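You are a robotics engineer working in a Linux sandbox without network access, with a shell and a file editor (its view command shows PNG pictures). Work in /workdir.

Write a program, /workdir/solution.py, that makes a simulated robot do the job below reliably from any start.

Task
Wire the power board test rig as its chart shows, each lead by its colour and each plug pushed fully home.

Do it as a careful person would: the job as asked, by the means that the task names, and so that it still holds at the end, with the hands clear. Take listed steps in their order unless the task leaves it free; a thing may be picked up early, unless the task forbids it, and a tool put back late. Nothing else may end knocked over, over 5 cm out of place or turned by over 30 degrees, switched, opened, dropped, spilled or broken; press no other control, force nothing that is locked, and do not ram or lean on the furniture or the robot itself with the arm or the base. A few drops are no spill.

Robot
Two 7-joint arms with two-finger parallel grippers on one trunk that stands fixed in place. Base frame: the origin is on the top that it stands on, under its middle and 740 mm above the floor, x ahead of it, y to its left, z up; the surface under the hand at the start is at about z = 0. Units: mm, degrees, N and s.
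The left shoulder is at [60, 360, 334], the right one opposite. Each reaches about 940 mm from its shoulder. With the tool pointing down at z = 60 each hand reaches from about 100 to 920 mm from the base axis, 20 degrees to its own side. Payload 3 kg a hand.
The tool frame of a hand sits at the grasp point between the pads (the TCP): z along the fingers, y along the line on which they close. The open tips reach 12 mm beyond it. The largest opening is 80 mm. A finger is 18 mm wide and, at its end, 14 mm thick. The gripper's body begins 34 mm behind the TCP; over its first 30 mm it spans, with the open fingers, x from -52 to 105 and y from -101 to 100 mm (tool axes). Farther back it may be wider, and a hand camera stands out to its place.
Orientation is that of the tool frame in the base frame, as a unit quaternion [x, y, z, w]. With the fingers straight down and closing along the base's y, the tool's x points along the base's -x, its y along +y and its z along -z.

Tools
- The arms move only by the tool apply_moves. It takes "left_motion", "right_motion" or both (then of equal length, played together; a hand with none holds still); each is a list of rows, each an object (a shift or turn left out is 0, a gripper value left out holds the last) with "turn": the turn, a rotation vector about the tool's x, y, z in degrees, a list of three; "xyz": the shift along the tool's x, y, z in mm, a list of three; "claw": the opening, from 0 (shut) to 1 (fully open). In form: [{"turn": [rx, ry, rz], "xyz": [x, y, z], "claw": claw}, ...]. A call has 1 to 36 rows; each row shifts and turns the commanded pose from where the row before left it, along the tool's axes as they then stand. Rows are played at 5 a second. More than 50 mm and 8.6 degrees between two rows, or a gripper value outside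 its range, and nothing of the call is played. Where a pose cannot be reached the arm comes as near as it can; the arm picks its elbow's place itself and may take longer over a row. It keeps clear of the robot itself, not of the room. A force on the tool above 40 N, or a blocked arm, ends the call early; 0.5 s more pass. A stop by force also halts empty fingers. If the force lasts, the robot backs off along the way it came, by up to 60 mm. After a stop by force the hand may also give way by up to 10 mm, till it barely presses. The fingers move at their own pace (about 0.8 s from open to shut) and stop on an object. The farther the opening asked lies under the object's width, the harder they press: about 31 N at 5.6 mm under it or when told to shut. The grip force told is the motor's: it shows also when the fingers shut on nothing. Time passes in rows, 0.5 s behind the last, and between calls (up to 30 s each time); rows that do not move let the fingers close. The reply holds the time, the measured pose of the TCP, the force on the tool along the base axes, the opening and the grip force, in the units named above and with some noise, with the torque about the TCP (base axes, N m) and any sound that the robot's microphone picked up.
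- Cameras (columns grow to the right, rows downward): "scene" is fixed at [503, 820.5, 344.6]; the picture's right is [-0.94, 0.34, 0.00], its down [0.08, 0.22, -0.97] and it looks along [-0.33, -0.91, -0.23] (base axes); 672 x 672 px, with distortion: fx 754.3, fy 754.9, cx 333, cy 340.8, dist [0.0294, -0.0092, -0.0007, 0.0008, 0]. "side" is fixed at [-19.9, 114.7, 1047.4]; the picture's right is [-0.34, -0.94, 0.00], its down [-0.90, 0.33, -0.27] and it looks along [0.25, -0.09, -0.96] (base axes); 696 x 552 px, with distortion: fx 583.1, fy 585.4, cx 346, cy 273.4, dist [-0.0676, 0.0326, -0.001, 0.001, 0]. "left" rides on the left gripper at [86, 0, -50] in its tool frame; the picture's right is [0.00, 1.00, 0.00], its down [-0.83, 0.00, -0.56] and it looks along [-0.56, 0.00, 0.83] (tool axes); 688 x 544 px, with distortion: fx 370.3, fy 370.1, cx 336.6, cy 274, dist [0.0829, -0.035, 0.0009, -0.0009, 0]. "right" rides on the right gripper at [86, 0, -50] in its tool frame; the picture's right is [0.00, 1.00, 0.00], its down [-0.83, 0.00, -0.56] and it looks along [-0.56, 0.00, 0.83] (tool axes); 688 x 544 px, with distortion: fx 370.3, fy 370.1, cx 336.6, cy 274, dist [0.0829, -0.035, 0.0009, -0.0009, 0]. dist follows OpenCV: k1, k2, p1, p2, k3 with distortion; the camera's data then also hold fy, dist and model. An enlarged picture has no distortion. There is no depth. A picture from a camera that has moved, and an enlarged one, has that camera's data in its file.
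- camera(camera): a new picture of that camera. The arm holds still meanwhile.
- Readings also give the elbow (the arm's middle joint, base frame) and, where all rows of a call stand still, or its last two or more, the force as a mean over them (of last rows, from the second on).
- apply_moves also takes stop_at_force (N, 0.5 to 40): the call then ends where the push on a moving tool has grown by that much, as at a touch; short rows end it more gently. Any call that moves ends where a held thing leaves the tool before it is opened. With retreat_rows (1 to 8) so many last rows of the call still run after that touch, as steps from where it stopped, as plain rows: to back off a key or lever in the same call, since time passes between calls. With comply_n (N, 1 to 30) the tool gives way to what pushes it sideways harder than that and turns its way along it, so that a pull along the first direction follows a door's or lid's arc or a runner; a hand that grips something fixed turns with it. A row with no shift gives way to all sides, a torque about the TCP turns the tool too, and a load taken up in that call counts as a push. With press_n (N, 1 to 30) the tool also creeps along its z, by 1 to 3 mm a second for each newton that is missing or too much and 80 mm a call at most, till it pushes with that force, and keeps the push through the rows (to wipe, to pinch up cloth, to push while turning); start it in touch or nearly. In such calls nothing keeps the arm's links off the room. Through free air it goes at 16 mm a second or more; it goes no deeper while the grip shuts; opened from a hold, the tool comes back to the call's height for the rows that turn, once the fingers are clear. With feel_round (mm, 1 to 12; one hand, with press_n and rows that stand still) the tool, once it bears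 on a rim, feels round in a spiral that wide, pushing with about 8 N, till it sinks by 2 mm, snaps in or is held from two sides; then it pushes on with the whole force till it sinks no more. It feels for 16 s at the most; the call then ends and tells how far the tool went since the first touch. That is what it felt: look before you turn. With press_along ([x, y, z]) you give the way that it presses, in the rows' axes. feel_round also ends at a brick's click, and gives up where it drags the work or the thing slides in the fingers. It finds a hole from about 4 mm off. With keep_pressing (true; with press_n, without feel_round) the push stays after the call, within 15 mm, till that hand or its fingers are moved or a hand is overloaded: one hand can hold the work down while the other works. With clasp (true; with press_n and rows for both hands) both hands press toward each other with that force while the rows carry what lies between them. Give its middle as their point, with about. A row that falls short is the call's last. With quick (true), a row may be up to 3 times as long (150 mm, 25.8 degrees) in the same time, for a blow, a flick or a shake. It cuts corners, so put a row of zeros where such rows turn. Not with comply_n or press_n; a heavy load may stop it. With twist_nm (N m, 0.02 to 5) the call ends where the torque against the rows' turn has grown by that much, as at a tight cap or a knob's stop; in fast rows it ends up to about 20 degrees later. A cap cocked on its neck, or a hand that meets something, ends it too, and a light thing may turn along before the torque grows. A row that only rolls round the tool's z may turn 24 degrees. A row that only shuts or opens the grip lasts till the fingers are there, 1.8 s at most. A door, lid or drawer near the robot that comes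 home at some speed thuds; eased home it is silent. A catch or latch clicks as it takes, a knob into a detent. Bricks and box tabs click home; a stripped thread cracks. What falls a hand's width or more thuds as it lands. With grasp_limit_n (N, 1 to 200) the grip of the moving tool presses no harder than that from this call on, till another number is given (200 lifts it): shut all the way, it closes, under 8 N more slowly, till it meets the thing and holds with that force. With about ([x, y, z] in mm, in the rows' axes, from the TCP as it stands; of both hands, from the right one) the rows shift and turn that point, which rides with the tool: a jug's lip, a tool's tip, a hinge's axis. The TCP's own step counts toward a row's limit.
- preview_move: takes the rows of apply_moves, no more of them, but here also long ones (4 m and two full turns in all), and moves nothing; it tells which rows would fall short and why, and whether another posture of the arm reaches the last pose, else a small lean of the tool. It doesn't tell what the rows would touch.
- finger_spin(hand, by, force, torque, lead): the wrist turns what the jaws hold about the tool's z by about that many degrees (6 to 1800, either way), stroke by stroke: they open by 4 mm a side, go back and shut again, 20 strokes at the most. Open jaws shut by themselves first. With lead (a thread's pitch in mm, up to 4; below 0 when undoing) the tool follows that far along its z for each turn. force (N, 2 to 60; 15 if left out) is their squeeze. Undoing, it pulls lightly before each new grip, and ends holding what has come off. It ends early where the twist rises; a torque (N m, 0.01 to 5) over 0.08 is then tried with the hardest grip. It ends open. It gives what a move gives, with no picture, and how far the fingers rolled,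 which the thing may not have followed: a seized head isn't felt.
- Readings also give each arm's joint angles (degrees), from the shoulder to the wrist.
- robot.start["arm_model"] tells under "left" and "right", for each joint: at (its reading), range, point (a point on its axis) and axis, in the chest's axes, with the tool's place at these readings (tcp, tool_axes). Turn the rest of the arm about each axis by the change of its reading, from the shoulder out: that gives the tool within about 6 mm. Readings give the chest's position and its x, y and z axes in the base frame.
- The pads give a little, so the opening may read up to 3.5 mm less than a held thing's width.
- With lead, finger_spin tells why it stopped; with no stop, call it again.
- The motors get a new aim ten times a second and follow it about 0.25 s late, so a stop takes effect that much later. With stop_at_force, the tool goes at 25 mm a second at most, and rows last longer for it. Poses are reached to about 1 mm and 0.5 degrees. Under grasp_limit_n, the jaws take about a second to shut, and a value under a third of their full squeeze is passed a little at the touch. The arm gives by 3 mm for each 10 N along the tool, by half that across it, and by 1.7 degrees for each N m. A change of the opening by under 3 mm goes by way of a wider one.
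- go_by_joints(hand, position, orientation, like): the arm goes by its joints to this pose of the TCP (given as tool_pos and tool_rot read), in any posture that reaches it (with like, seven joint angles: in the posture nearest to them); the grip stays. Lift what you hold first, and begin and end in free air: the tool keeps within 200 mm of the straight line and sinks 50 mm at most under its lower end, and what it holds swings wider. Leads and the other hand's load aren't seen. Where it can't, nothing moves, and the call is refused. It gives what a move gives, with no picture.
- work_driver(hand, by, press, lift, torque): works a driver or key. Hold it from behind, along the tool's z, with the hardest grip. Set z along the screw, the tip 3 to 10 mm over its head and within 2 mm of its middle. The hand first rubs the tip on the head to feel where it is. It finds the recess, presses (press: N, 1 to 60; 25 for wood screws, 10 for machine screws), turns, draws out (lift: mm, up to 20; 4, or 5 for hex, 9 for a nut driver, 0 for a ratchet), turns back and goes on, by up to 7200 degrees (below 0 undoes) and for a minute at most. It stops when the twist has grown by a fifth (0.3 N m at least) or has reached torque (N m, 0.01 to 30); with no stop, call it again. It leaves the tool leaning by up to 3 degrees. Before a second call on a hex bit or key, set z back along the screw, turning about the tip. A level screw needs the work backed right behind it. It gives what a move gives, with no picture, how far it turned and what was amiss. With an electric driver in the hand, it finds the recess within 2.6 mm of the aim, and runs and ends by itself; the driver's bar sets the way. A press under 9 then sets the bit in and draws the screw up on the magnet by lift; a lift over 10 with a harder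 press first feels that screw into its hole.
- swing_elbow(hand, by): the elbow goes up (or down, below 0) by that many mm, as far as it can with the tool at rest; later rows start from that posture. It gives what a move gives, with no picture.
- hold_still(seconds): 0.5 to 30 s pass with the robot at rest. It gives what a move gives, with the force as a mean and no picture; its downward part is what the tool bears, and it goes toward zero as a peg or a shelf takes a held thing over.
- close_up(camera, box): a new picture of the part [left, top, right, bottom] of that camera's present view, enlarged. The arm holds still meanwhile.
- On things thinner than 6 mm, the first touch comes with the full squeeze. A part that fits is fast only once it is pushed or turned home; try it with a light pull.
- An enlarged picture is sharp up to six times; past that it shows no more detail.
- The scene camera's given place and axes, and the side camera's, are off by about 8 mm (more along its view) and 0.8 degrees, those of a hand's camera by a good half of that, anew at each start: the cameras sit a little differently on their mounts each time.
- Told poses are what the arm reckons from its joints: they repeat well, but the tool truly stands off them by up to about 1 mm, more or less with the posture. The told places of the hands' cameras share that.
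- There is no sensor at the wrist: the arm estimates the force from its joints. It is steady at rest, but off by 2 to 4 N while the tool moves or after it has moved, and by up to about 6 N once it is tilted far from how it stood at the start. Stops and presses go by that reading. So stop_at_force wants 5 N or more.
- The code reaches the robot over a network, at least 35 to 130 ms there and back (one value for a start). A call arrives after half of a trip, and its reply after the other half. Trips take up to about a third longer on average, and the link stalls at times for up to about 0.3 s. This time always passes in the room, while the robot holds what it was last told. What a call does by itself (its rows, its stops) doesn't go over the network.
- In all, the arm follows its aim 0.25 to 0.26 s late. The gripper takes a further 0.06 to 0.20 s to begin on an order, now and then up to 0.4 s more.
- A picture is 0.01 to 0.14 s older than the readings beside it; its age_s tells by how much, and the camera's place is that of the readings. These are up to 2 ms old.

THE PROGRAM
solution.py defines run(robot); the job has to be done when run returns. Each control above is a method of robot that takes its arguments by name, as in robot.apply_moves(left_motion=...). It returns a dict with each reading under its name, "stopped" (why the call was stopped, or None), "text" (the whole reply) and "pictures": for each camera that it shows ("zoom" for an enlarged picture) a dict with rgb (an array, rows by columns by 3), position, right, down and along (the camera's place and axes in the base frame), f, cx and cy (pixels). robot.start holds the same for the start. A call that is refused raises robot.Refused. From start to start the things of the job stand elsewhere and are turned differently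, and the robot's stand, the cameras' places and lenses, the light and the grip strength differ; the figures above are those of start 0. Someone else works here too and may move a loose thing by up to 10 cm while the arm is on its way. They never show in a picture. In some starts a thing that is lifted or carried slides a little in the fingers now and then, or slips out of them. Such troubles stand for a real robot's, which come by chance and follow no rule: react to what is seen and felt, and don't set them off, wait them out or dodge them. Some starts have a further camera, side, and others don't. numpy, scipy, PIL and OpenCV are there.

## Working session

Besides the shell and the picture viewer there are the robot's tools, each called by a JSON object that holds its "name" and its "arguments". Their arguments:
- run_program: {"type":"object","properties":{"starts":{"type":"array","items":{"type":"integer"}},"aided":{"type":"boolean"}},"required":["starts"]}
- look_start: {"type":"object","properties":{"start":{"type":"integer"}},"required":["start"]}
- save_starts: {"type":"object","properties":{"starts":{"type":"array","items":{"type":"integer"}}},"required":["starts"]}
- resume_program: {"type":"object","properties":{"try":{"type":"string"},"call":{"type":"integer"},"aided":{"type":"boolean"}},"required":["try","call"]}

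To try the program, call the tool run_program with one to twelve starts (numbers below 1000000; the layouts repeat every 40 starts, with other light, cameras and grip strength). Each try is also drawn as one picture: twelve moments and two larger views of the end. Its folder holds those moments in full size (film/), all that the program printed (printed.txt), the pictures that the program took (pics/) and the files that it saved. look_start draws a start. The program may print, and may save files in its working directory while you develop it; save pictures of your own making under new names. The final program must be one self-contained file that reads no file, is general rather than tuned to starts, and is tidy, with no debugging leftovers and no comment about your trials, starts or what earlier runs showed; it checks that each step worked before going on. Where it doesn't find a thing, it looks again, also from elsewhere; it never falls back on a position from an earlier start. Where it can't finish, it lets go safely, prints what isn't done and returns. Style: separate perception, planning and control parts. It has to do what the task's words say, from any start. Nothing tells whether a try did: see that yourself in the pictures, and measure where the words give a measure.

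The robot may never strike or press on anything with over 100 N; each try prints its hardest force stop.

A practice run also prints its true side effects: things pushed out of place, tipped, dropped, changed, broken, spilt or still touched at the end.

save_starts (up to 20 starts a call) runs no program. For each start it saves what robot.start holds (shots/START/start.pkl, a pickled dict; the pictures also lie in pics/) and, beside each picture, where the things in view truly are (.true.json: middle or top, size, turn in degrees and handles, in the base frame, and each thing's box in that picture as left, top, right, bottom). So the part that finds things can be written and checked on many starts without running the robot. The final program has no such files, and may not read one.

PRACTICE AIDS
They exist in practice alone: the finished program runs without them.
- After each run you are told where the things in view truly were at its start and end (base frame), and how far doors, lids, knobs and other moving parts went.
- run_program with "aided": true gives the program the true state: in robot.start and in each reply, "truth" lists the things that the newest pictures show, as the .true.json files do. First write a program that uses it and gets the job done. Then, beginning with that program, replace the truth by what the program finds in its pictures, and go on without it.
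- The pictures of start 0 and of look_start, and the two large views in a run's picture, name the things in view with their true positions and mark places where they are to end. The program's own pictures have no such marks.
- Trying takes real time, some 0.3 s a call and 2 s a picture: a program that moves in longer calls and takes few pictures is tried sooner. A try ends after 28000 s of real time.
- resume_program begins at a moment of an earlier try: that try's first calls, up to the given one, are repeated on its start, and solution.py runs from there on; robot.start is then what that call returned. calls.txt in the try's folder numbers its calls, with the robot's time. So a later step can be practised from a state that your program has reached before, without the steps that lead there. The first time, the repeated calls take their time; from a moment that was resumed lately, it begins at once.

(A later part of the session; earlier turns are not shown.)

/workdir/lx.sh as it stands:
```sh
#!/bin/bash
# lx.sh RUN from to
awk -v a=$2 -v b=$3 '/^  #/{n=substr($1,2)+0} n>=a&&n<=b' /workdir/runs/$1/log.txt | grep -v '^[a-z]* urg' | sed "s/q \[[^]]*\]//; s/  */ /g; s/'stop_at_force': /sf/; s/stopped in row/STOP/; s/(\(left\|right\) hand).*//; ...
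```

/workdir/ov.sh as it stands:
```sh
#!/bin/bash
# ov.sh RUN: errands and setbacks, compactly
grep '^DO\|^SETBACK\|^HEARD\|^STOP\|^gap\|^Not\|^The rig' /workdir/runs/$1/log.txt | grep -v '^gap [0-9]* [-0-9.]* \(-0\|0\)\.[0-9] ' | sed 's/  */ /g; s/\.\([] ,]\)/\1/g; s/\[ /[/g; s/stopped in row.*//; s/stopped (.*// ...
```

```bash
cd /workdir && ./lx.sh 039_start4 136 151; ./lx.sh 039_start10 138 149;  ./lx.sh 039_start10 192 202
```

```text
 #136 l 6 {sf14} [235.5, 40.7, 14.2] F [0.0, 0.7, -1.7] w 16.7
 #137 l 2 {'grasp_limit_n': 200.0} [235.5, 40.7, 14.2] F [-0.5, 1.1, -0.7] w 10.6
 #138 l 5 {sf18.0} [235.9, 41.4, 63.8] F [-0.3, -1.6, -1.6] w 10.6
 #139 l 7 {sf18.0} [212.2, -22.6, 67.0] F [0.0, 1.2, -1.8] w 10.6
 #140 l 9 {sf18.0} [218.2, -87.6, 67.6] F [3.7, 6.8, -1.3] w 10.6 STOP 9 
 #141 l 5 {sf18.0} [209.6, -24.8, 67.7] F [-1.0, -0.9, -1.4] w 10.6
 #142 l 5 {sf18.0} [235.6, 40.5, 64.0] F [-0.7, -0.9, 0.1] w 10.6
 #143 l 12 {sf6} [235.4, 40.6, 18.7] F [-0.9, -0.8, -0.7] w 10.6
SETBACK 143 plug_in>carry the left hand was STOP 9 
 #144 l 1 [235.2, 40.5, 18.8] F [0.2, -1.5, -0.9] w 19.6
 #145 l 27 {sf9.0} [236.9, 42.6, 190.9] F [0.9, 2.0, -4.4] w 20.0 STOP 16 
 #146 l 14 {sf9.0} [236.9, 40.1, 27.2] F [-0.6, 0.4, 0.7] w 19.6
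 #147 l 4 {sf9.0} [192.0, 40.6, 27.7] F [1.2, -0.3, -1.6] w 19.6
 #148 l 27 {sf9.0} [192.9, 40.8, 159.9] F [3.7, 1.8, -4.1] w 20.3 STOP 13 
 #149 l 3 {sf9.0} [191.7, 39.7, 130.3] F [-0.8, -0.4, -0.1] w 19.6
 #150 l 6 {sf9.0} [261.8, 39.6, 130.3] F [-1.1, -0.8, -1.4] w 19.6
 #151 l 18 {sf9.0} [261.7, 41.1, 339.5] F [-0.4, 0.4, -2.0] w 19.6
CHECKPOINT 151 [1, 5] t 303.7 cpu 12
 #138 r 2 {'grasp_limit_n': 200.0} [265.8, -44.8, 14.4] F [1.2, -0.9, 1.4] w 10.5
 #139 r 6 {sf18.0} [265.0, -44.9, 64.3] F [0.0, -1.2, -0.2] w 10.5
 #140 r 6 {sf18.0} [266.9, -96.6, 66.6] F [0.9, 0.2, 0.8] w 10.5
 #141 r 7 {sf18.0} [265.9, -166.2, 69.4] F [1.0, 1.0, -1.4] w 10.5
 #142 r 6 {sf18.0} [278.4, -189.1, 69.7] F [2.8, 9.4, -4.0] w 10.5 STOP 4 
 #143 r 2 {sf18.0} [265.7, -169.0, 70.4] F [1.1, -1.3, -0.6] w 10.5
 #144 r 5 {sf18.0} [265.7, -97.0, 66.7] F [1.6, 0.3, 1.1] w 10.5
 #145 r 4 {sf18.0} [266.6, -44.2, 65.1] F [0.5, -1.8, 0.1] w 10.5
 #146 r 12 {sf6} [265.9, -44.8, 18.5] F [1.2, -1.4, 1.4] w 10.5
SETBACK 146 plug_in>carry the right hand was STOP 4 
 #147 r 1 [265.8, -44.8, 18.5] F [1.1, -1.7, 0.7] w 19.6
 #148 r 27 {sf9.0} [266.6, -45.8, 339.1] F [1.5, -0.8, 0.3] w 19.6
CHECKPOINT 148 [1, 5] t 279.7 cpu 12
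 #149 go_by r 0 [272.0, 60.3, 340.5] F [1.7, 0.1, 0.3] w 19.6
 #192 r 5 {sf18.0} [267.1, 22.2, 64.3] F [2.3, -1.4, 0.3] w 10.5
 #193 r 8 {sf18.0} [266.0, -49.1, 66.4] F [2.4, -2.4, -0.8] w 10.5
 #194 r 10 {sf18.0} [265.4, -147.1, 69.2] F [-0.5, -1.0, -1.1] w 10.5
 #195 r 8 {sf18.0} [281.2, -187.0, 71.5] F [1.4, 9.1, -1.9] w 10.5 STOP 6 
 #196 r 3 {sf18.0} [265.5, -149.2, 70.9] F [-0.1, -0.4, -1.9] w 10.5
 #197 r 7 {sf18.0} [266.1, -49.0, 67.1] F [1.5, -1.9, 0.7] w 10.5
 #198 r 5 {sf18.0} [267.2, 22.3, 65.2] F [2.2, -0.3, 0.3] w 10.5
 #199 r 12 {sf6} [266.5, 22.5, 18.7] F [0.8, -0.9, 0.9] w 10.5
SETBACK 199 plug_in>carry the right hand was STOP 6 
 #200 r 1 [266.5, 22.5, 18.8] F [1.0, -0.8, 1.4] w 19.6
 #201 r 27 {sf9.0} [266.8, 21.6, 339.2] F [1.5, -1.3, 1.3] w 19.6
CHECKPOINT 201 [1, 5] t 408.5 cpu 18
 #202 go_by r 0 [271.5, 92.1, 337.4] F [0.4, -1.1, 0.1] w 19.6
```

```bash
cd /workdir && ./lx.sh 039_start24 96 116; echo; ./lx.sh 039_start10 556 565; echo; ./lx.sh 039_start20 609 617; ./lx.sh 039_start20 679 688
```

```text
 #96 l 2 {'grasp_limit_n': 200.0} [255.0, -63.1, 13.3] F [-0.7, -1.4, 1.6] w 10.5
 #97 l 5 {sf18.0} [254.9, -62.7, 62.9] F [0.0, 0.2, -0.6] w 10.5
 #98 l 5 {sf18.0} [263.7, -30.9, 65.3] F [-0.3, -2.6, 1.0] w 10.5
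 #99 l 6 {sf18.0} [262.6, 12.2, 68.9] F [-0.2, -0.8, 0.5] w 10.5
 #100 l 5 {sf18.0} [287.6, 45.8, 71.0] F [-1.0, 0.2, 0.6] w 10.5
 #101 l 4 {sf18.0} [288.0, 45.2, 36.1] F [0.4, 0.2, 0.5] w 10.5
 #102 l 18 {sf5} [299.8, 44.4, 35.3] F [-2.9, 0.3, -0.1] w 10.5 STOP 11 
slid 0.7
 #103 l 2 {'grasp_limit_n': 10.0} [299.7, 44.6, 36.2] F [-2.5, -0.1, -0.1] w 11.2
 #104 l 34 {sf18.0} [340.5, 45.5, 80.5] F [-2.6, -3.1, 0.0] w 12.1
 #105 l 2 {'grasp_limit_n': 200.0} [341.6, 48.8, 80.1] F [-0.5, 0.2, 1.7] w 10.5 STOP 2 
STOP 105 STOP 2 
 #106 l 10 {sf13} [363.2, 45.4, 95.3] F [-2.1, -1.2, 1.8] w 10.5
 #107 l 3 {'press_n': 20, 'feel_round': 6} [377.3, 44.9, 57.2] F [-1.1, 0.1, 2.8] w 10.5 STOP 3 
insert [ 13.9 -0.2 -19.1] fail
 #108 l 5 {sf18.0} [373.1, 45.3, 104.9] F [-1.0, -0.1, 0.5] w 10.5
 #109 l 7 {sf18.0} [288.4, 44.9, 70.9] F [-1.4, -1.4, 0.7] w 10.5
 #110 l 5 {sf18.0} [263.1, 12.9, 68.9] F [-1.4, 0.5, 1.0] w 10.5
 #111 l 6 {sf18.0} [262.9, -31.2, 66.0] F [0.3, 0.3, 0.3] w 10.5
 #112 l 5 {sf18.0} [255.1, -61.8, 63.2] F [1.9, 5.3, -0.7] w 10.5
 #113 l 12 {sf6} [255.7, -61.8, 18.2] F [3.0, 4.4, 2.3] w 10.5
SETBACK 113 plug_in>find_hole the pin did not find the hole
 #114 l 1 [256.0, -61.8, 18.5] F [0.6, -0.8, 0.8] w 19.5
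 #115 l 27 {sf9.0} [253.5, -61.9, 338.5] F [-1.8, 0.6, 0.5] w 19.5
CHECKPOINT 115 [3] t 228.0 cpu 10
 #116 go_by l 0 [265.8, -129.0, 318.7] F [-1.3, -0.1, -0.1] w 19.5

 #556 l 9 {sf18.0} [153.2, 64.3, 96.7] F [-0.2, -0.6, -0.6] w 16.8
 #557 hold_ r 0 [490.4, -329.9, 539.9] F [1.3, -0.6, 1.9] w 19.6
 #558 camera left
rod [153.8 63.8 2.2] 140 [0. 0. 0.] 0.83
 #559 l 1 [153.2, 64.4, 96.8] F [0.0, -0.9, -1.3] w 30.8
 #560 l 10 {sf14} [154.3, 64.2, 29.9] F [0.5, -0.6, 0.0] w 30.8
 #561 l 6 {sf14} [153.4, 63.8, 12.5] F [-2.5, 2.2, 1.0] w 30.4
 #562 l 2 {'grasp_limit_n': 200.0} [153.1, 64.1, 13.1] F [-0.4, 1.1, -0.7] w 25.5 STOP 1 
STOP 562 STOP 1 
SETBACK 562 drag>take_hold>make_sure_of_hold the fingers stand 25.5 mm apart, which is not what they should hold
 #563 l 1 [153.4, 63.8, 12.6] F [-0.9, -0.1, -1.7] w 19.6
 #564 l 5 {sf9.0} [153.3, 64.4, 71.6] F [-0.8, -0.2, -3.1] w 19.6
CHECKPOINT 564 [0, 1, 2, 3, 4, 5, 7, 9] t 1154.8 cpu 45
 #565 go_by l 0 [297.9, -264.8, 307.1] F [-0.4, -0.8, -3.2] w 19.6

 #609 l 9 {sf18.0} [267.7, 53.3, 97.6] F [0.4, -2.7, 1.5] w 16.8
 #610 hold_ r 0 [490.3, -330.2, 540.0] F [-0.6, 0.5, 2.2] w 20.0
 #611 camera left
rod [267.3 52.8 4.7] 162 [-0.2 -1. 2.5] 0.78
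 #612 l 10 {sf14} [266.7, 52.5, 29.8] F [3.4, 0.0, 2.3] w 16.8
 #613 l 6 {sf14} [267.7, 52.6, 12.7] F [0.9, 0.1, 4.9] w 16.6
 #614 l 2 {'grasp_limit_n': 200.0} [267.7, 52.2, 12.7] F [1.2, -1.5, 3.3] w 6.0 STOP 1 
STOP 614 STOP 1 
 #615 l 11 {sf12} [215.5, 33.3, 18.9] F [0.5, -1.0, 3.5] w 6.0
 #616 l 1 [215.5, 33.3, 19.0] F [1.0, -1.0, 3.4] w 20.0
 #617 l 27 {sf9.0} [215.0, 31.5, 340.0] F [1.0, -1.8, -0.3] w 20.0
CHECKPOINT 617 [0, 2, 3, 4, 6, 7, 8, 9] t 1256.4 cpu 45
 #679 l 9 {sf18.0} [239.3, 6.6, 97.1] F [1.7, -0.4, 1.7] w 17.5
 #680 hold_ r 0 [490.3, -330.2, 540.0] F [0.2, 0.2, 3.1] w 20.0
 #681 camera left
rod [238.1 5.5 2.2] 148 [-0.6 -0.8 0. ] 0.75
 #682 l 10 {sf14} [237.8, 5.2, 30.0] F [-0.9, -1.8, 2.1] w 17.5
 #683 l 7 {sf14} [238.4, 5.7, 13.0] F [0.0, -2.5, 3.0] w 17.5
 #684 l 2 {'grasp_limit_n': 200.0} [238.5, 5.8, 12.9] F [0.4, -1.1, 4.5] w 9.9
SETBACK 684 drag>take_hold>make_sure_of_hold the fingers stand 9.9 mm apart, which is not what they should hold
 #685 l 1 [238.4, 5.9, 12.9] F [1.5, -3.0, 2.2] w 20.0 STOP 1 
STOP 685 STOP 1 
 #686 l 28 {sf9.0} [237.7, 6.3, 340.4] F [-0.1, -2.1, -0.4] w 17.9
CHECKPOINT 686 [0, 2, 3, 4, 6, 7, 8, 9] t 1411.0 cpu 51
 #687 go_by l 0 [259.9, -51.7, 338.9] F [0.3, 0.5, 1.6] w 17.9
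 #688 go_by l 0 [279.8, -116.1, 322.2] F [1.0, -1.1, -0.2] w 17.9
```

```bash
cd /workdir && python3 sv.py 039_start10 639 686 741 | cut -c1-200; cp v/a.png v/b.png;  python3 sv.py 039_start26 387 410 512 | cut -c1-200; ./ov.sh 039_start26 | sed -n '/^314/,/^574/p'; python3 -c "
import cv2,numpy as np
a,b=cv2.imread('v/b.png'),cv2.imread('v/a.png'); h=352
cv2.imwrite('v/a.png',np.vstack([a[:h],np.hstack([a[h:2*h,:688],b[:h,:688]]),np.hstack([b[:h,688:],b[h:2*h,:688]])]))"
```

```text
632 blue (130,-237,180 comfort -0.20 hind 0.00) tether 230
    P None
    N drag left m 0.74/0.74 plug [ 130. -238.] s None at [ 196. -232.   14.    0.   15.] to [ 210. -154.   20.    0.   15.]
654 blue (330,-92,59 comfort -0.80 hind 0.18) tether 230
    P None
    N unplug left m -0.10/0.00 plug [ 358. -181.] s 6 at [ 358. -181.   70.  180.   -6.] to [229.  90.  50. 180.  -6.]
734 blue (246,59,-59 comfort 1.00 hind 0.01) (256,-7,20 comfort 1.00 hind 0.37) tether inf
    P plug left m 0.70/0.55 plug [246.  60.] s 6 at [235.  79.  13. 120.   0.] to [ 288. -181.   71.  180.  -10.]
    N plug left m 0.70/0.55 plug [246.  60.] s 6 at [235.  79.  13. 120.   0.] to [ 288. -181.   71.  180.  -10.]
380 blue (288,-170,-160 comfort 0.39 hind 0.15) tether 230
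    P None
    N drag left m 0.81/0.81 plug [ 288. -170.] s None at [ 299. -166.   14. -160.   15.] to [ 215.  -95.   20. -160.   15.]
401 blue (335,-153,20 comfort 0.15 hind 0.36) tether 230
    P None
    N plug right m 0.92/0.34 plug [120. 217.] s 0 at [124. 194.  15. -80.  10.] to [ 289.  232.   79. -180.  -10.]
486 blue (337,-154,20 comfort 0.13 hind 0.82) tether 230
    P None
    N unplug left m -0.10/0.00 plug [ 357. -191.] s 8 at [ 357. -191.   70.  180.   -6.] to [228.  90.  50. 180.  -6.]
314 blue plug left 0.80 [189 -219] s 8 at [185 -195 15 100 10] to [289 -191 79 180 -10]
gap 360 -190.0 1.6 0.92 [51.0]
387 blue drag left 0.81 [288 -170] at [299 -166 14 -160 15] to [215 -95 20 -160 15]
  ! 399 drag>take_hold>make_sure_of_hold the fingers stand 0.0 mm apart, which is not what they should hold
408 red plug right 0.92 [120 217] s 0 at [124 194 15 -80 10] to [289 232 79 -180 -10]
449 red plug left 0.91 [194 57] s 2 at [209 74 13 50 0] to [287 110 71 180 -10]
512 blue unplug left -0.10 [357 -191] s 8 at [357 -191 70 180 -6] to [228 90 50 180 -6]
HEARD 518 pop
gap 562 -190.0 None 0.93 []
574 blue plug left 0.71 [237 95] s 6 at [217 102 15 160 -10] to [289 -81 72 180 -20]
```

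View /workdir/v/a.png

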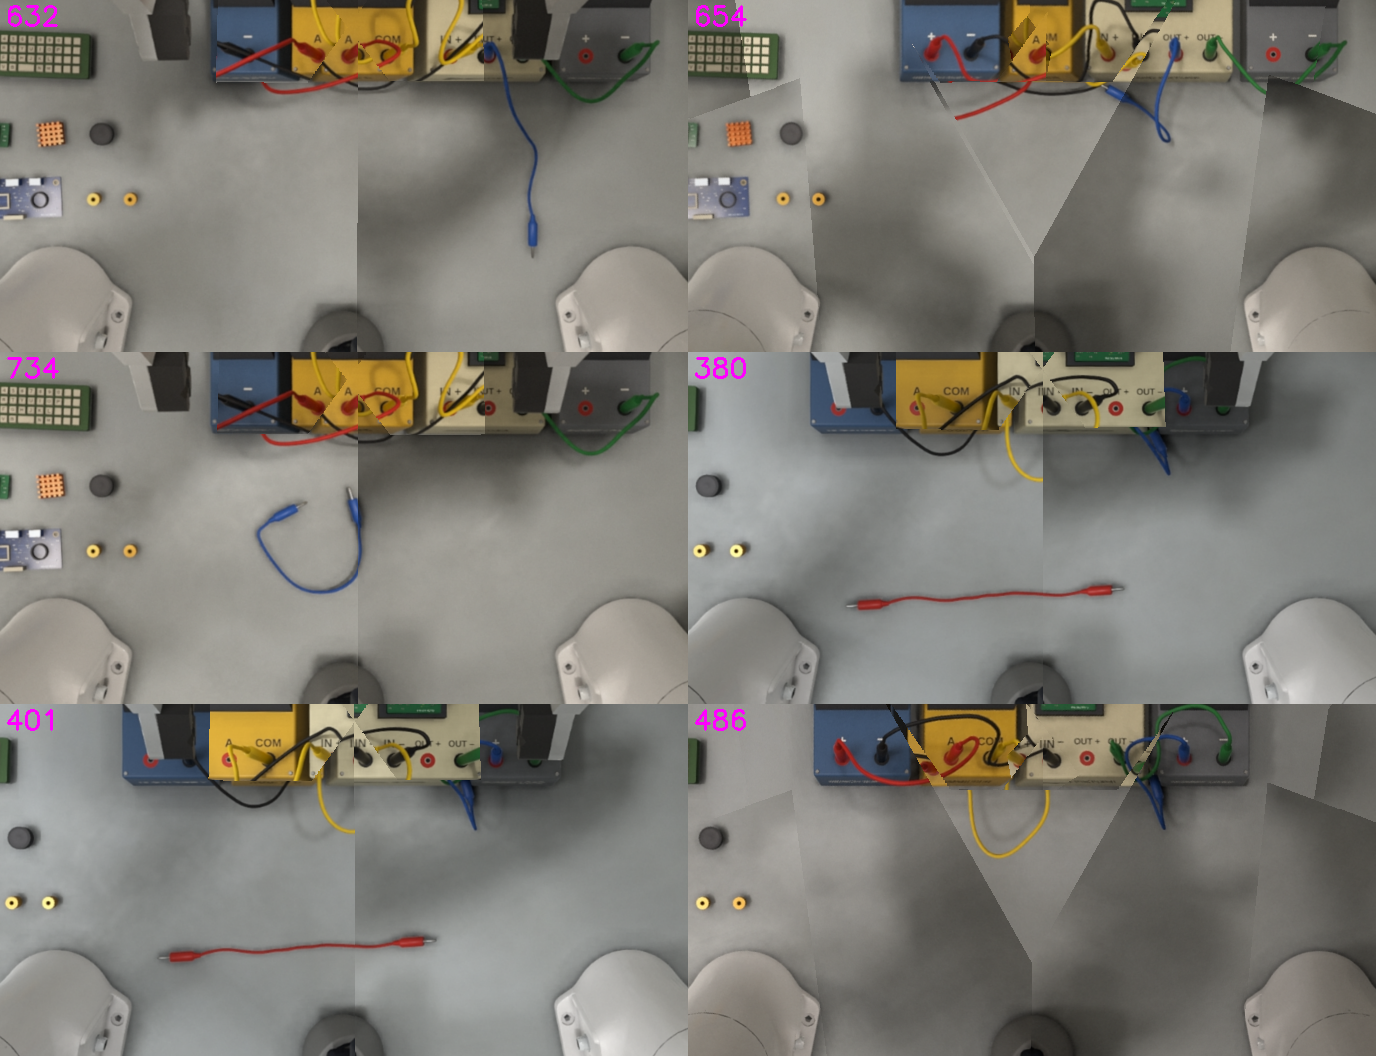

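```bash
cd /workdir && ./lx.sh 039_start4 645 664 | cut -c1-100; echo; ./lx.sh 039_start10 650 656| cut -c1-100; echo; ./lx.sh 039_start10 690 698| cut -c1-100; echo; ./lx.sh 039_start26 516 526| cut -c1-100
```

```text
 #645 l 1 [490.1, 330.1, 540.3] F [-1.0, -0.6, -1.0] w 19.6
 #646 go_by l 0 [278.6, -168.8, 225.2] F [-1.0, -0.4, -0.4] w 19.6
 #647 l 24 {sf18.0} [307.6, -169.6, 69.8] F [-1.2, -0.7, -0.1] w 19.6
 #648 l 2 {'grasp_limit_n': 200.0} [308.0, -169.4, 70.5] F [-1.7, -0.5, -1.0] w 10.6
 #649 l 10 [307.8, -169.1, 110.3] F [-0.5, -0.3, -1.4] w 10.6 pop
HEARD 649 pop
 #650 l 18 {sf18.0} [225.2, -152.6, 106.7] F [9.0, -4.3, -2.2] w 10.6 STOP 12 
 #651 l 12 {sf6} [227.5, -154.3, 65.2] F [4.7, -2.3, 0.2] w 10.6 STOP 11 
 #652 l 1 [229.3, -155.4, 67.3] F [2.0, -1.6, -2.2] w 14.6
 #653 l 23 {sf9.0} [230.5, -155.2, 121.8] F [5.3, -3.8, -4.4] w 14.8 STOP 6 
 #654 l 8 {sf9.0} [234.5, -156.5, 50.3] F [3.1, -1.2, 1.2] w 14.8 STOP 7 
 #655 l 8 {sf9.0} [230.7, -157.9, 54.2] F [3.8, -1.9, 2.6] w 14.9 STOP 2 
 #656 l 3 {sf9.0} [236.2, -159.7, 42.7] F [5.0, -1.4, 2.3] w 16.2 STOP 3 
 #657 l 4 {sf9.0} [233.4, -161.3, 47.0] F [6.1, -1.3, 2.1] w 16.7 STOP 2 
 #658 l 25 {sf9.0} [234.7, -161.0, 126.9] F [4.0, -2.2, -2.9] w 18.7 STOP 8 
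 #659 l 3 {sf9.0} [230.6, -160.6, 97.6] F [-0.7, -0.3, 0.1] w 18.7
 #660 l 6 {sf9.0} [300.4, -160.2, 97.3] F [-1.3, 0.0, -0.5] w 19.6
 #661 l 21 {sf9.0} [298.7, -159.9, 339.5] F [-0.8, 0.1, -1.6] w 19.6
 #662 go_by l 0 [489.8, 329.3, 539.8] F [0.1, -0.9, -0.8] w 19.6
 #663 go_by r 0 [439.3, -31.0, 390.0] F [0.9, -1.3, -0.4] w 19.8
 #664 go_by r 0 [158.0, 149.9, 258.6] F [1.5, -1.1, 0.3] w 19.8

 #650 l 7 {sf14} [193.6, -230.6, 14.3] F [0.3, 0.7, -0.7] w 17.5
 #651 l 2 {'grasp_limit_n': 200.0} [193.8, -230.6, 14.3] F [1.3, -0.3, 0.9] w 2.1
 #652 l 12 {sf12} [207.5, -152.0, 19.1] F [-0.6, -0.8, -1.2] w 2.1
 #653 l 1 [207.6, -151.9, 19.0] F [-0.5, -1.0, -1.0] w 20.3
 #654 l 27 {sf9.0} [208.1, -150.0, 340.7] F [1.0, -0.3, -2.2] w 20.3 thud
HEARD 654 thud
CHECKPOINT 654 [0, 1, 2, 3, 4, 5, 6, 7, 9] t 1362.4 cpu 53
 #655 go_by l 0 [239.9, -162.0, 334.0] F [0.9, -1.3, -1.4] w 20.3
 #656 go_by l 0 [268.9, -171.6, 316.3] F [0.1, -1.6, -2.7] w 20.3

 #690 l 24 {sf18.0} [358.1, -180.3, 70.1] F [-2.5, -0.1, -1.6] w 19.9
 #691 l 2 {'grasp_limit_n': 200.0} [358.2, -180.3, 70.1] F [-0.9, 0.5, -1.0] w 10.8
 #692 l 11 [357.9, -181.4, 110.5] F [-0.8, 1.5, -3.9] w 10.5 pop
HEARD 692 pop
 #693 l 36 {sf18.0} [228.0, 90.3, 89.4] F [0.8, -1.7, -2.0] w 10.5
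 #694 l 8 {sf6} [227.4, 90.0, 50.1] F [1.2, -0.2, -0.5] w 10.5
 #695 l 1 [227.4, 90.1, 50.1] F [0.9, -0.4, -1.0] w 19.6
 #696 l 25 {sf9.0} [227.1, 90.1, 339.0] F [1.7, 0.3, -3.3] w 19.6
 #697 go_by l 0 [490.2, 330.2, 539.7] F [1.4, -0.9, -1.7] w 19.6
 #698 go_by r 0 [207.2, 132.6, 258.5] F [1.2, -0.8, -0.3] w 19.6

 #516 l 24 {sf18.0} [357.0, -190.7, 70.5] F [-2.7, -1.5, -3.5] w 19.4
 #517 l 2 {'grasp_limit_n': 200.0} [357.0, -190.6, 70.5] F [-2.6, -1.0, -4.1] w 10.8
 #518 l 10 [357.4, -190.6, 110.3] F [0.7, -0.4, -2.9] w 10.8 pop
HEARD 518 pop
 #519 l 36 {sf18.0} [230.6, 71.3, 90.7] F [-0.4, -1.2, -1.9] w 10.8
 #520 l 2 {sf18.0} [226.9, 90.6, 88.8] F [-0.3, -3.5, -2.0] w 10.8
 #521 l 8 {sf6} [227.0, 90.6, 51.1] F [0.0, -2.3, -2.0] w 10.8
 #522 l 1 [227.0, 90.7, 51.1] F [0.1, -1.6, -1.7] w 19.8
 #523 l 25 {sf9.0} [226.5, 90.2, 339.9] F [-0.2, -0.8, -2.2] w 19.8
 #524 go_by l 0 [489.9, 329.9, 540.5] F [-1.3, -2.7, -3.1] w 19.8
 #525 go_by r 0 [434.4, -23.9, 423.3] F [0.3, -2.2, 0.5] w 19.4
 #526 go_by r 0 [205.8, 149.9, 258.9] F [0.7, -1.0, 0.8] w 19.4
```

View /workdir/runs/039_start4/film.png

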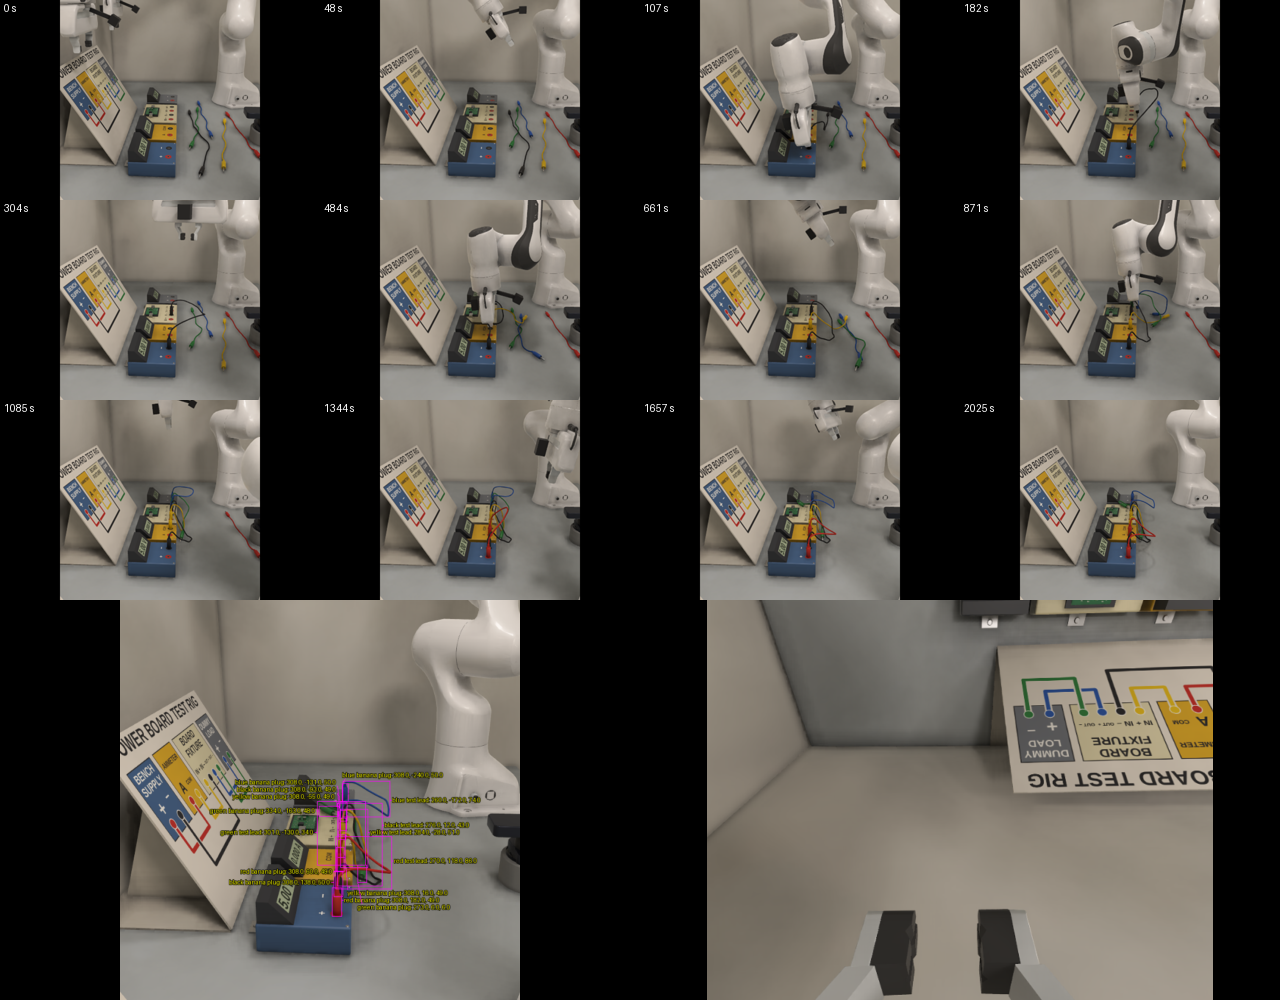

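```bash
cd /workdir; wc -l src/*.py; cat mk.sh; cat e2.py; cat src/a_base.py; cat src/i_plans.py
```

```text
   66 src/a_base.py
   80 src/b_view.py
   89 src/c_sockets.py
   47 src/d_things.py
  245 src/e_leads.py
  200 src/g_arm.py
  132 src/h_routes.py
  209 src/i_plans.py
  134 src/j_shifts.py
  219 src/k_choice.py
  152 src/m_control.py
  262 src/n_skills.py
  198 src/p_job.py
 2033 total
#!/bin/bash
# mk.sh experiment.py [run call]
cd /workdir; cat src/[a-z]_*.py dev.py > solution.py
if [ -n "$2" ]; then echo "RESUME=('$2',$3)" >> solution.py; else echo "RESUME=None" >> solution.py; fi
cat $1 >> solution.py; python3 -c "import ast;ast.parse(open('solution.py').read())"; python3 -m pyflakes solution.py 2>/dev/null | head
MOST_ROUNDS=40
"""Wires the power board test rig as its chart shows.

Lengths are in mm and angles in degrees; places are in the robot's base frame.
Parts: geometry, perception, planning, control, and the job itself.
"""
from collections import Counter
from dataclasses import dataclass, replace
from functools import reduce
from itertools import groupby

import cv2
import numpy as np
from scipy import ndimage
from scipy.optimize import least_squares, minimize
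from scipy.spatial.transform import Rotation

# ======================================================================================
# Geometry
# ======================================================================================

X_AXIS, Y_AXIS, UP = np.eye(3)
HANDS = {"left": 1.0, "right": -1.0}            # the side (sign of y) of each arm

# The hand camera in the tool frame; its axes are the columns right, down, along.
CAMERA_AT = np.array([86.0, 0.0, -50.0])
CAMERA_AXES = np.array([[0.0, -0.8265, -0.563], [1.0, 0.0, 0.0], [0.0, -0.563, 0.8265]])

# Sizes of the work.
SOCKET_COUNT = 10
PANEL_Z = 42.3                                  # height of the instruments' socket panels
WALL_TO_SOCKET = 19.5                           # from an instrument's front to its sockets
RING_RADIUS = 8.5                               # the coloured ring round a socket
PLUG_RADIUS, BARREL_LENGTH = 5.5, 30.0          # a plug's coloured barrel
PIN_RADIUS, PIN_LENGTH = 2.0, 16.0
CABLE_RADIUS = 2.2
ARCH_TOP = 190.0                                # how high the cable of a plugged lead may stand
BARREL_WIDTHS, CABLE_WIDTHS = (8.5, 12.8), (0.7, 8.0)       # what the opening reads on them


def other_hand(name):
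    return "left" if name == "right" else "right"


def unit(v):
    v = np.asarray(v, float)
    return v / np.maximum(np.linalg.norm(v, axis=-1, keepdims=True), 1e-12)


def axes_from(z, x):
    """A frame with the given z axis and with its x axis as near to x as can be."""
    z = unit(z)
    x = unit(x - z * np.dot(x, z))
    return np.column_stack([x, np.cross(z, x), z])


def compass(degrees):
    angle = np.radians(degrees)
    return np.stack([np.cos(angle), np.sin(angle), 0 * angle], -1)


def bearing(vector):
    return np.degrees(np.arctan2(vector[..., 1], vector[..., 0]))


def wrapped(degrees):
    return (degrees + 180) % 360 - 180


# ---- Plugging in ---------------------------------------------------------------------
# The hand takes a lying plug from above, with its camera over the cable. It sets the pin against the
# front of an instrument and rolls the plug upright between the loosened pads; then it pushes it home.

GRASP_BACK = 22.5                               # from the barrel's front to the middle of the pads
WALL_HEADING, WALL_LEAN = 180.0, -10.0          # the tool's attitude at the instrument's front
LAST_SLANT = 2.0                                # how far from upright the front can bring a plug
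LIFT = 50.0 * UP
GRASP_LEANS = (0, 10, -10)


@dataclass
class Tether:
    """Where a plug's cable runs to, how far from there the hand may take the plug, and how the cable curls."""
    anchor: np.ndarray
    reach: float = np.inf
    curl: float = 0.0
    goal: np.ndarray = None                     # the plug's own socket, once the anchor is the lead's other one

    def allows(self, route):
        distances = np.linalg.norm(np.array(route)[..., :3] - self.anchor, axis=-1)
        return distances.max(0) <= np.maximum(self.reach, distances[0] + 5)

    def winding(self, route):
        """How far the cable, which leaves on the camera's side, is wound round the fingers at each step."""
        steps = np.array([route[0], *trace(route)])
        winding = np.unwrap(bearing(self.anchor - steps[..., :3]), period=360, axis=0) - steps[..., 3]
        return np.abs(winding - winding[0] + self.curl)


@dataclass
class Plan:
    hand: str
    posture: np.ndarray                         # at the first key of the approach
    approach: list
    onward: list                                # the keys that follow the grasp
    merit: float

    @property
    def grasp(self):
        return self.approach[-1]


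def grasp_key(point, heading, lean, depth):
    """The key at which the ends of the pads lie round a point and reach by depth under it."""
    slope = np.radians(lean)
    back = (12 * np.cos(slope) + 9 * np.abs(np.sin(slope)) - depth) / np.cos(slope)
    return key_at(point + (back * np.sin(slope))[..., None] * compass(heading)
                  + (back * np.cos(slope))[..., None] * UP, heading, lean)


def plug_grasp(plug, lean):
    point = plug.point(GRASP_BACK)
    return grasp_key(point, bearing(-plug.direction), lean, np.minimum(point[..., 2] - 1.2, 9.0))


def approach_keys(room, grasp):
    """A lookout on the roomier side, the key above the grasp, a lookout on the way down, and the grasp."""
    sides = shifted(hover(grasp), 80 * compass(grasp[3] + np.array([90, -90])))
    roomier = np.argmax(room.tool_safety(sides).clip(max=2) - np.linalg.norm(sides[:, :2] - (300, 0), axis=1) / 1000)
    return [sides[roomier], hover(grasp), shifted(grasp, 85 * UP), grasp]


def arrivals_for(room, arm, route):
    """Postures from which an arm can play a route, the safest first; with their safety and where they end."""
    arrivals, _ = safe_postures(room, arm, route[0])
    safety, ends = rehearse(room, arm, arrivals, route)
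    order = np.argsort(-np.minimum(safety, 0.8), kind="stable")[:np.sum(safety > SAFE)]
    return arrivals[order], np.minimum(safety[order], 0.8), ends[order]


def hinge_of(held):
    """The point that a held plug (given in the tool frame) turns about, and its pin's reach from there.

    It is the hindmost point of the barrel that the pads touch.
    """
    back = min(BARREL_LENGTH - 3, (held.front[0] - 9) / held.direction[0])
    return held.point(back), back + PIN_LENGTH


def pivot_keys(held, wall, heading, count):
    """Keys that bring a held plug upright with its pin on a wall (a point of it), and the plug as then held.

    The pin has to meet the wall pointing a little downward.
    """
    hinge, reach = hinge_of(held)
    dip = np.degrees(np.arcsin(held.direction[2]))
    leans = np.linspace(WALL_LEAN + min(dip, 0), WALL_LEAN, count)
    slants = np.radians(np.linspace(90 + leans[0] - dip, LAST_SLANT, count))
    keys = []
    for lean, slant, height in zip(leans, slants, np.linspace(22, 33, count)):
        axes = attitude(key_at(wall, heading, lean))
        direction = np.array([np.sin(slant), 0, -np.cos(slant)])
        tip = np.array([wall[0] - PIN_RADIUS, wall[1], height])
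        keys.append(key_at(tip - (reach - PIN_RADIUS) * direction - axes @ hinge, heading, lean))
    return keys, Plug(hinge + (reach - PIN_LENGTH) * direction @ axes, direction @ axes)


def seated_key(held, socket, heading):
    """The tool's key with the held plug upright and home in the socket."""
    key = key_at(socket, heading, np.degrees(np.arctan2(held.direction[0], held.direction[2])))
    return shifted(key, -attitude(key) @ held.front)


def socket_route(start, seated):
    """From the end of the pivot to just over the socket, clear of the plugs in the row."""
    over = shifted(seated, (PIN_LENGTH + 8) * UP)
    raised = np.array([start[0] - 6, start[1], over[2], *start[3:]])
    if abs(over[1] - start[1]) < 15:
        return [raised, over]
    return [shifted(raised, -35 * X_AXIS), shifted(over, -60 * X_AXIS), over]


def detour_route(start, seated):
    """The same when a cable lies across the hand's back: out from under it, and down to the socket from above."""
    raised, high = socket_route(start, seated)[0], shifted(seated, 60 * UP)
    ducked = shifted(start, -50 * X_AXIS)
    return [raised, shifted(start, -6 * X_AXIS), ducked, shifted(ducked, (high[2] - ducked[2]) * UP), high]


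def standing_grasp(socket, heading):
    return key_at(socket + 28 * UP, heading, -6)


def revisit_keys(socket):
    """Down in front of a plug that stands in its socket, and on till it is between the fingers."""
    grasp = standing_grasp(socket, WALL_HEADING)
    before = shifted(grasp, -30 * X_AXIS)
    return [hover(before), before, grasp]


def carry_routes(start, end, count):
    """Routes from start to end: straight ones first, then random ones that swing wide and turn either way."""
    random = np.random.default_rng(1)
    wide = (np.arange(count) >= count // 6)[:, None]
    turn_by = wrapped(end[3] - start[3])
    ends = np.tile(end, (count, 1))
    ends[:, 3] = start[3] + turn_by - 360 * np.sign(turn_by) * (np.arange(count) % 2)
    route = [np.tile(start, (count, 1))]
    for share in (0.3, 0.7):
        key = start + (ends - start) * np.clip(share + wide * random.uniform(-0.6, 0.6, (count, 5)), 0, 1)
        key[:, :3] += wide * random.uniform((-40, -30, 0), (70, 30, 50), (count, 3))
        key[:, 0] = np.minimum(key[:, 0], end[0] - 25)
        route.append(key)
    return [*route, ends]


def best_carry(room, arm, postures, start, onward, tether, count=150):
    """The best route from start to the first of the onward keys, from which the rest of them can be played too.

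    Gives the index of the posture that it begins with, the route and its merit; or None.
    """
    route = carry_routes(start, onward[0], count)
    length = np.linalg.norm(np.diff(np.array(route)[..., :3], axis=0), axis=-1).sum(0)
    winding = tether.winding(route)
    merit = -length / 2000 - np.maximum(winding.max(0) - 140, 0) / 200
    chosen = np.flatnonzero(tether.allows(route) & (winding[-1] < 190))
    if not len(chosen):
        return None
    index = np.arange(len(chosen)) % len(postures)
    route = [key[chosen] for key in route]
    safety, _ = rehearse(room, arm, postures[index], route + [route[-1] + key - onward[0] for key in onward[1:]])
    merit = np.where(safety > SAFE, np.minimum(safety, 0.8) + merit[chosen], -np.inf)
    best = np.argmax(merit)
    return (index[best], [key[best] for key in route], merit[best]) if safety[best] > SAFE else None


def plugging_keys(held, socket):
    """The keys from above the wall to the socket and out again, in outline."""
    pivot, upright = pivot_keys(held, socket - WALL_TO_SOCKET * X_AXIS, WALL_HEADING, 3)
    seated = seated_key(upright, socket, WALL_HEADING)
    before = shifted(pivot[0], -14 * X_AXIS)
    return [shifted(before, 35 * UP), before, *pivot, *socket_route(pivot[-1], seated), seated, hover(seated)]


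def plan_plugging(room, plug, socket, tether, arms):
    """The best plan to take a lying plug to a socket by way of the wall, or None."""
    plans = []
    for lean in GRASP_LEANS:
        grasp = plug_grasp(plug, lean)
        if room.tool_safety(grasp) < SAFE:
            continue
        approach, lifted = approach_keys(room, grasp), shifted(grasp, LIFT)
        onward = plugging_keys(plug.in_frame(grasp[:3], attitude(grasp)), socket)
        for arm in arms:
            arrivals, safety, ends = arrivals_for(room, arm, [*approach, lifted])
            carry = len(ends) and best_carry(room, arm, ends[safety > safety[0] - 0.2][:7], lifted, onward, tether)
            if carry:
                index, route, merit = carry
                plans.append(Plan(arm.name, arrivals[index], approach, route, merit + safety[index] - 0.8))
        if any(plan.merit > 0.45 for plan in plans):
            break
    return max(plans, key=lambda plan: plan.merit, default=None)


def plan_unplugging(room, socket, other_socket, arms):
    """A plan to pull out a plug and lay it down far from its lead's other socket, which stretches the lead; or None."""
    approach = revisit_keys(socket)
    pulled = shifted(approach[-1], 40 * UP)
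    for y in sorted(np.linspace(-270, 270, 7), key=lambda y: -abs(y - other_socket[1])):
        down = key_at([room.front_x - 110, y, 50], *pulled[3:])
        onward = [pulled, shifted(pulled, -80 * X_AXIS), shifted(down, 40 * UP), down]
        for arm in arms:
            arrivals = arrivals_for(room, arm, [*approach, *onward, hover(down)])[0]
            if len(arrivals):
                return Plan(arm.name, arrivals[0], approach, onward, 0.0)
    return None
```

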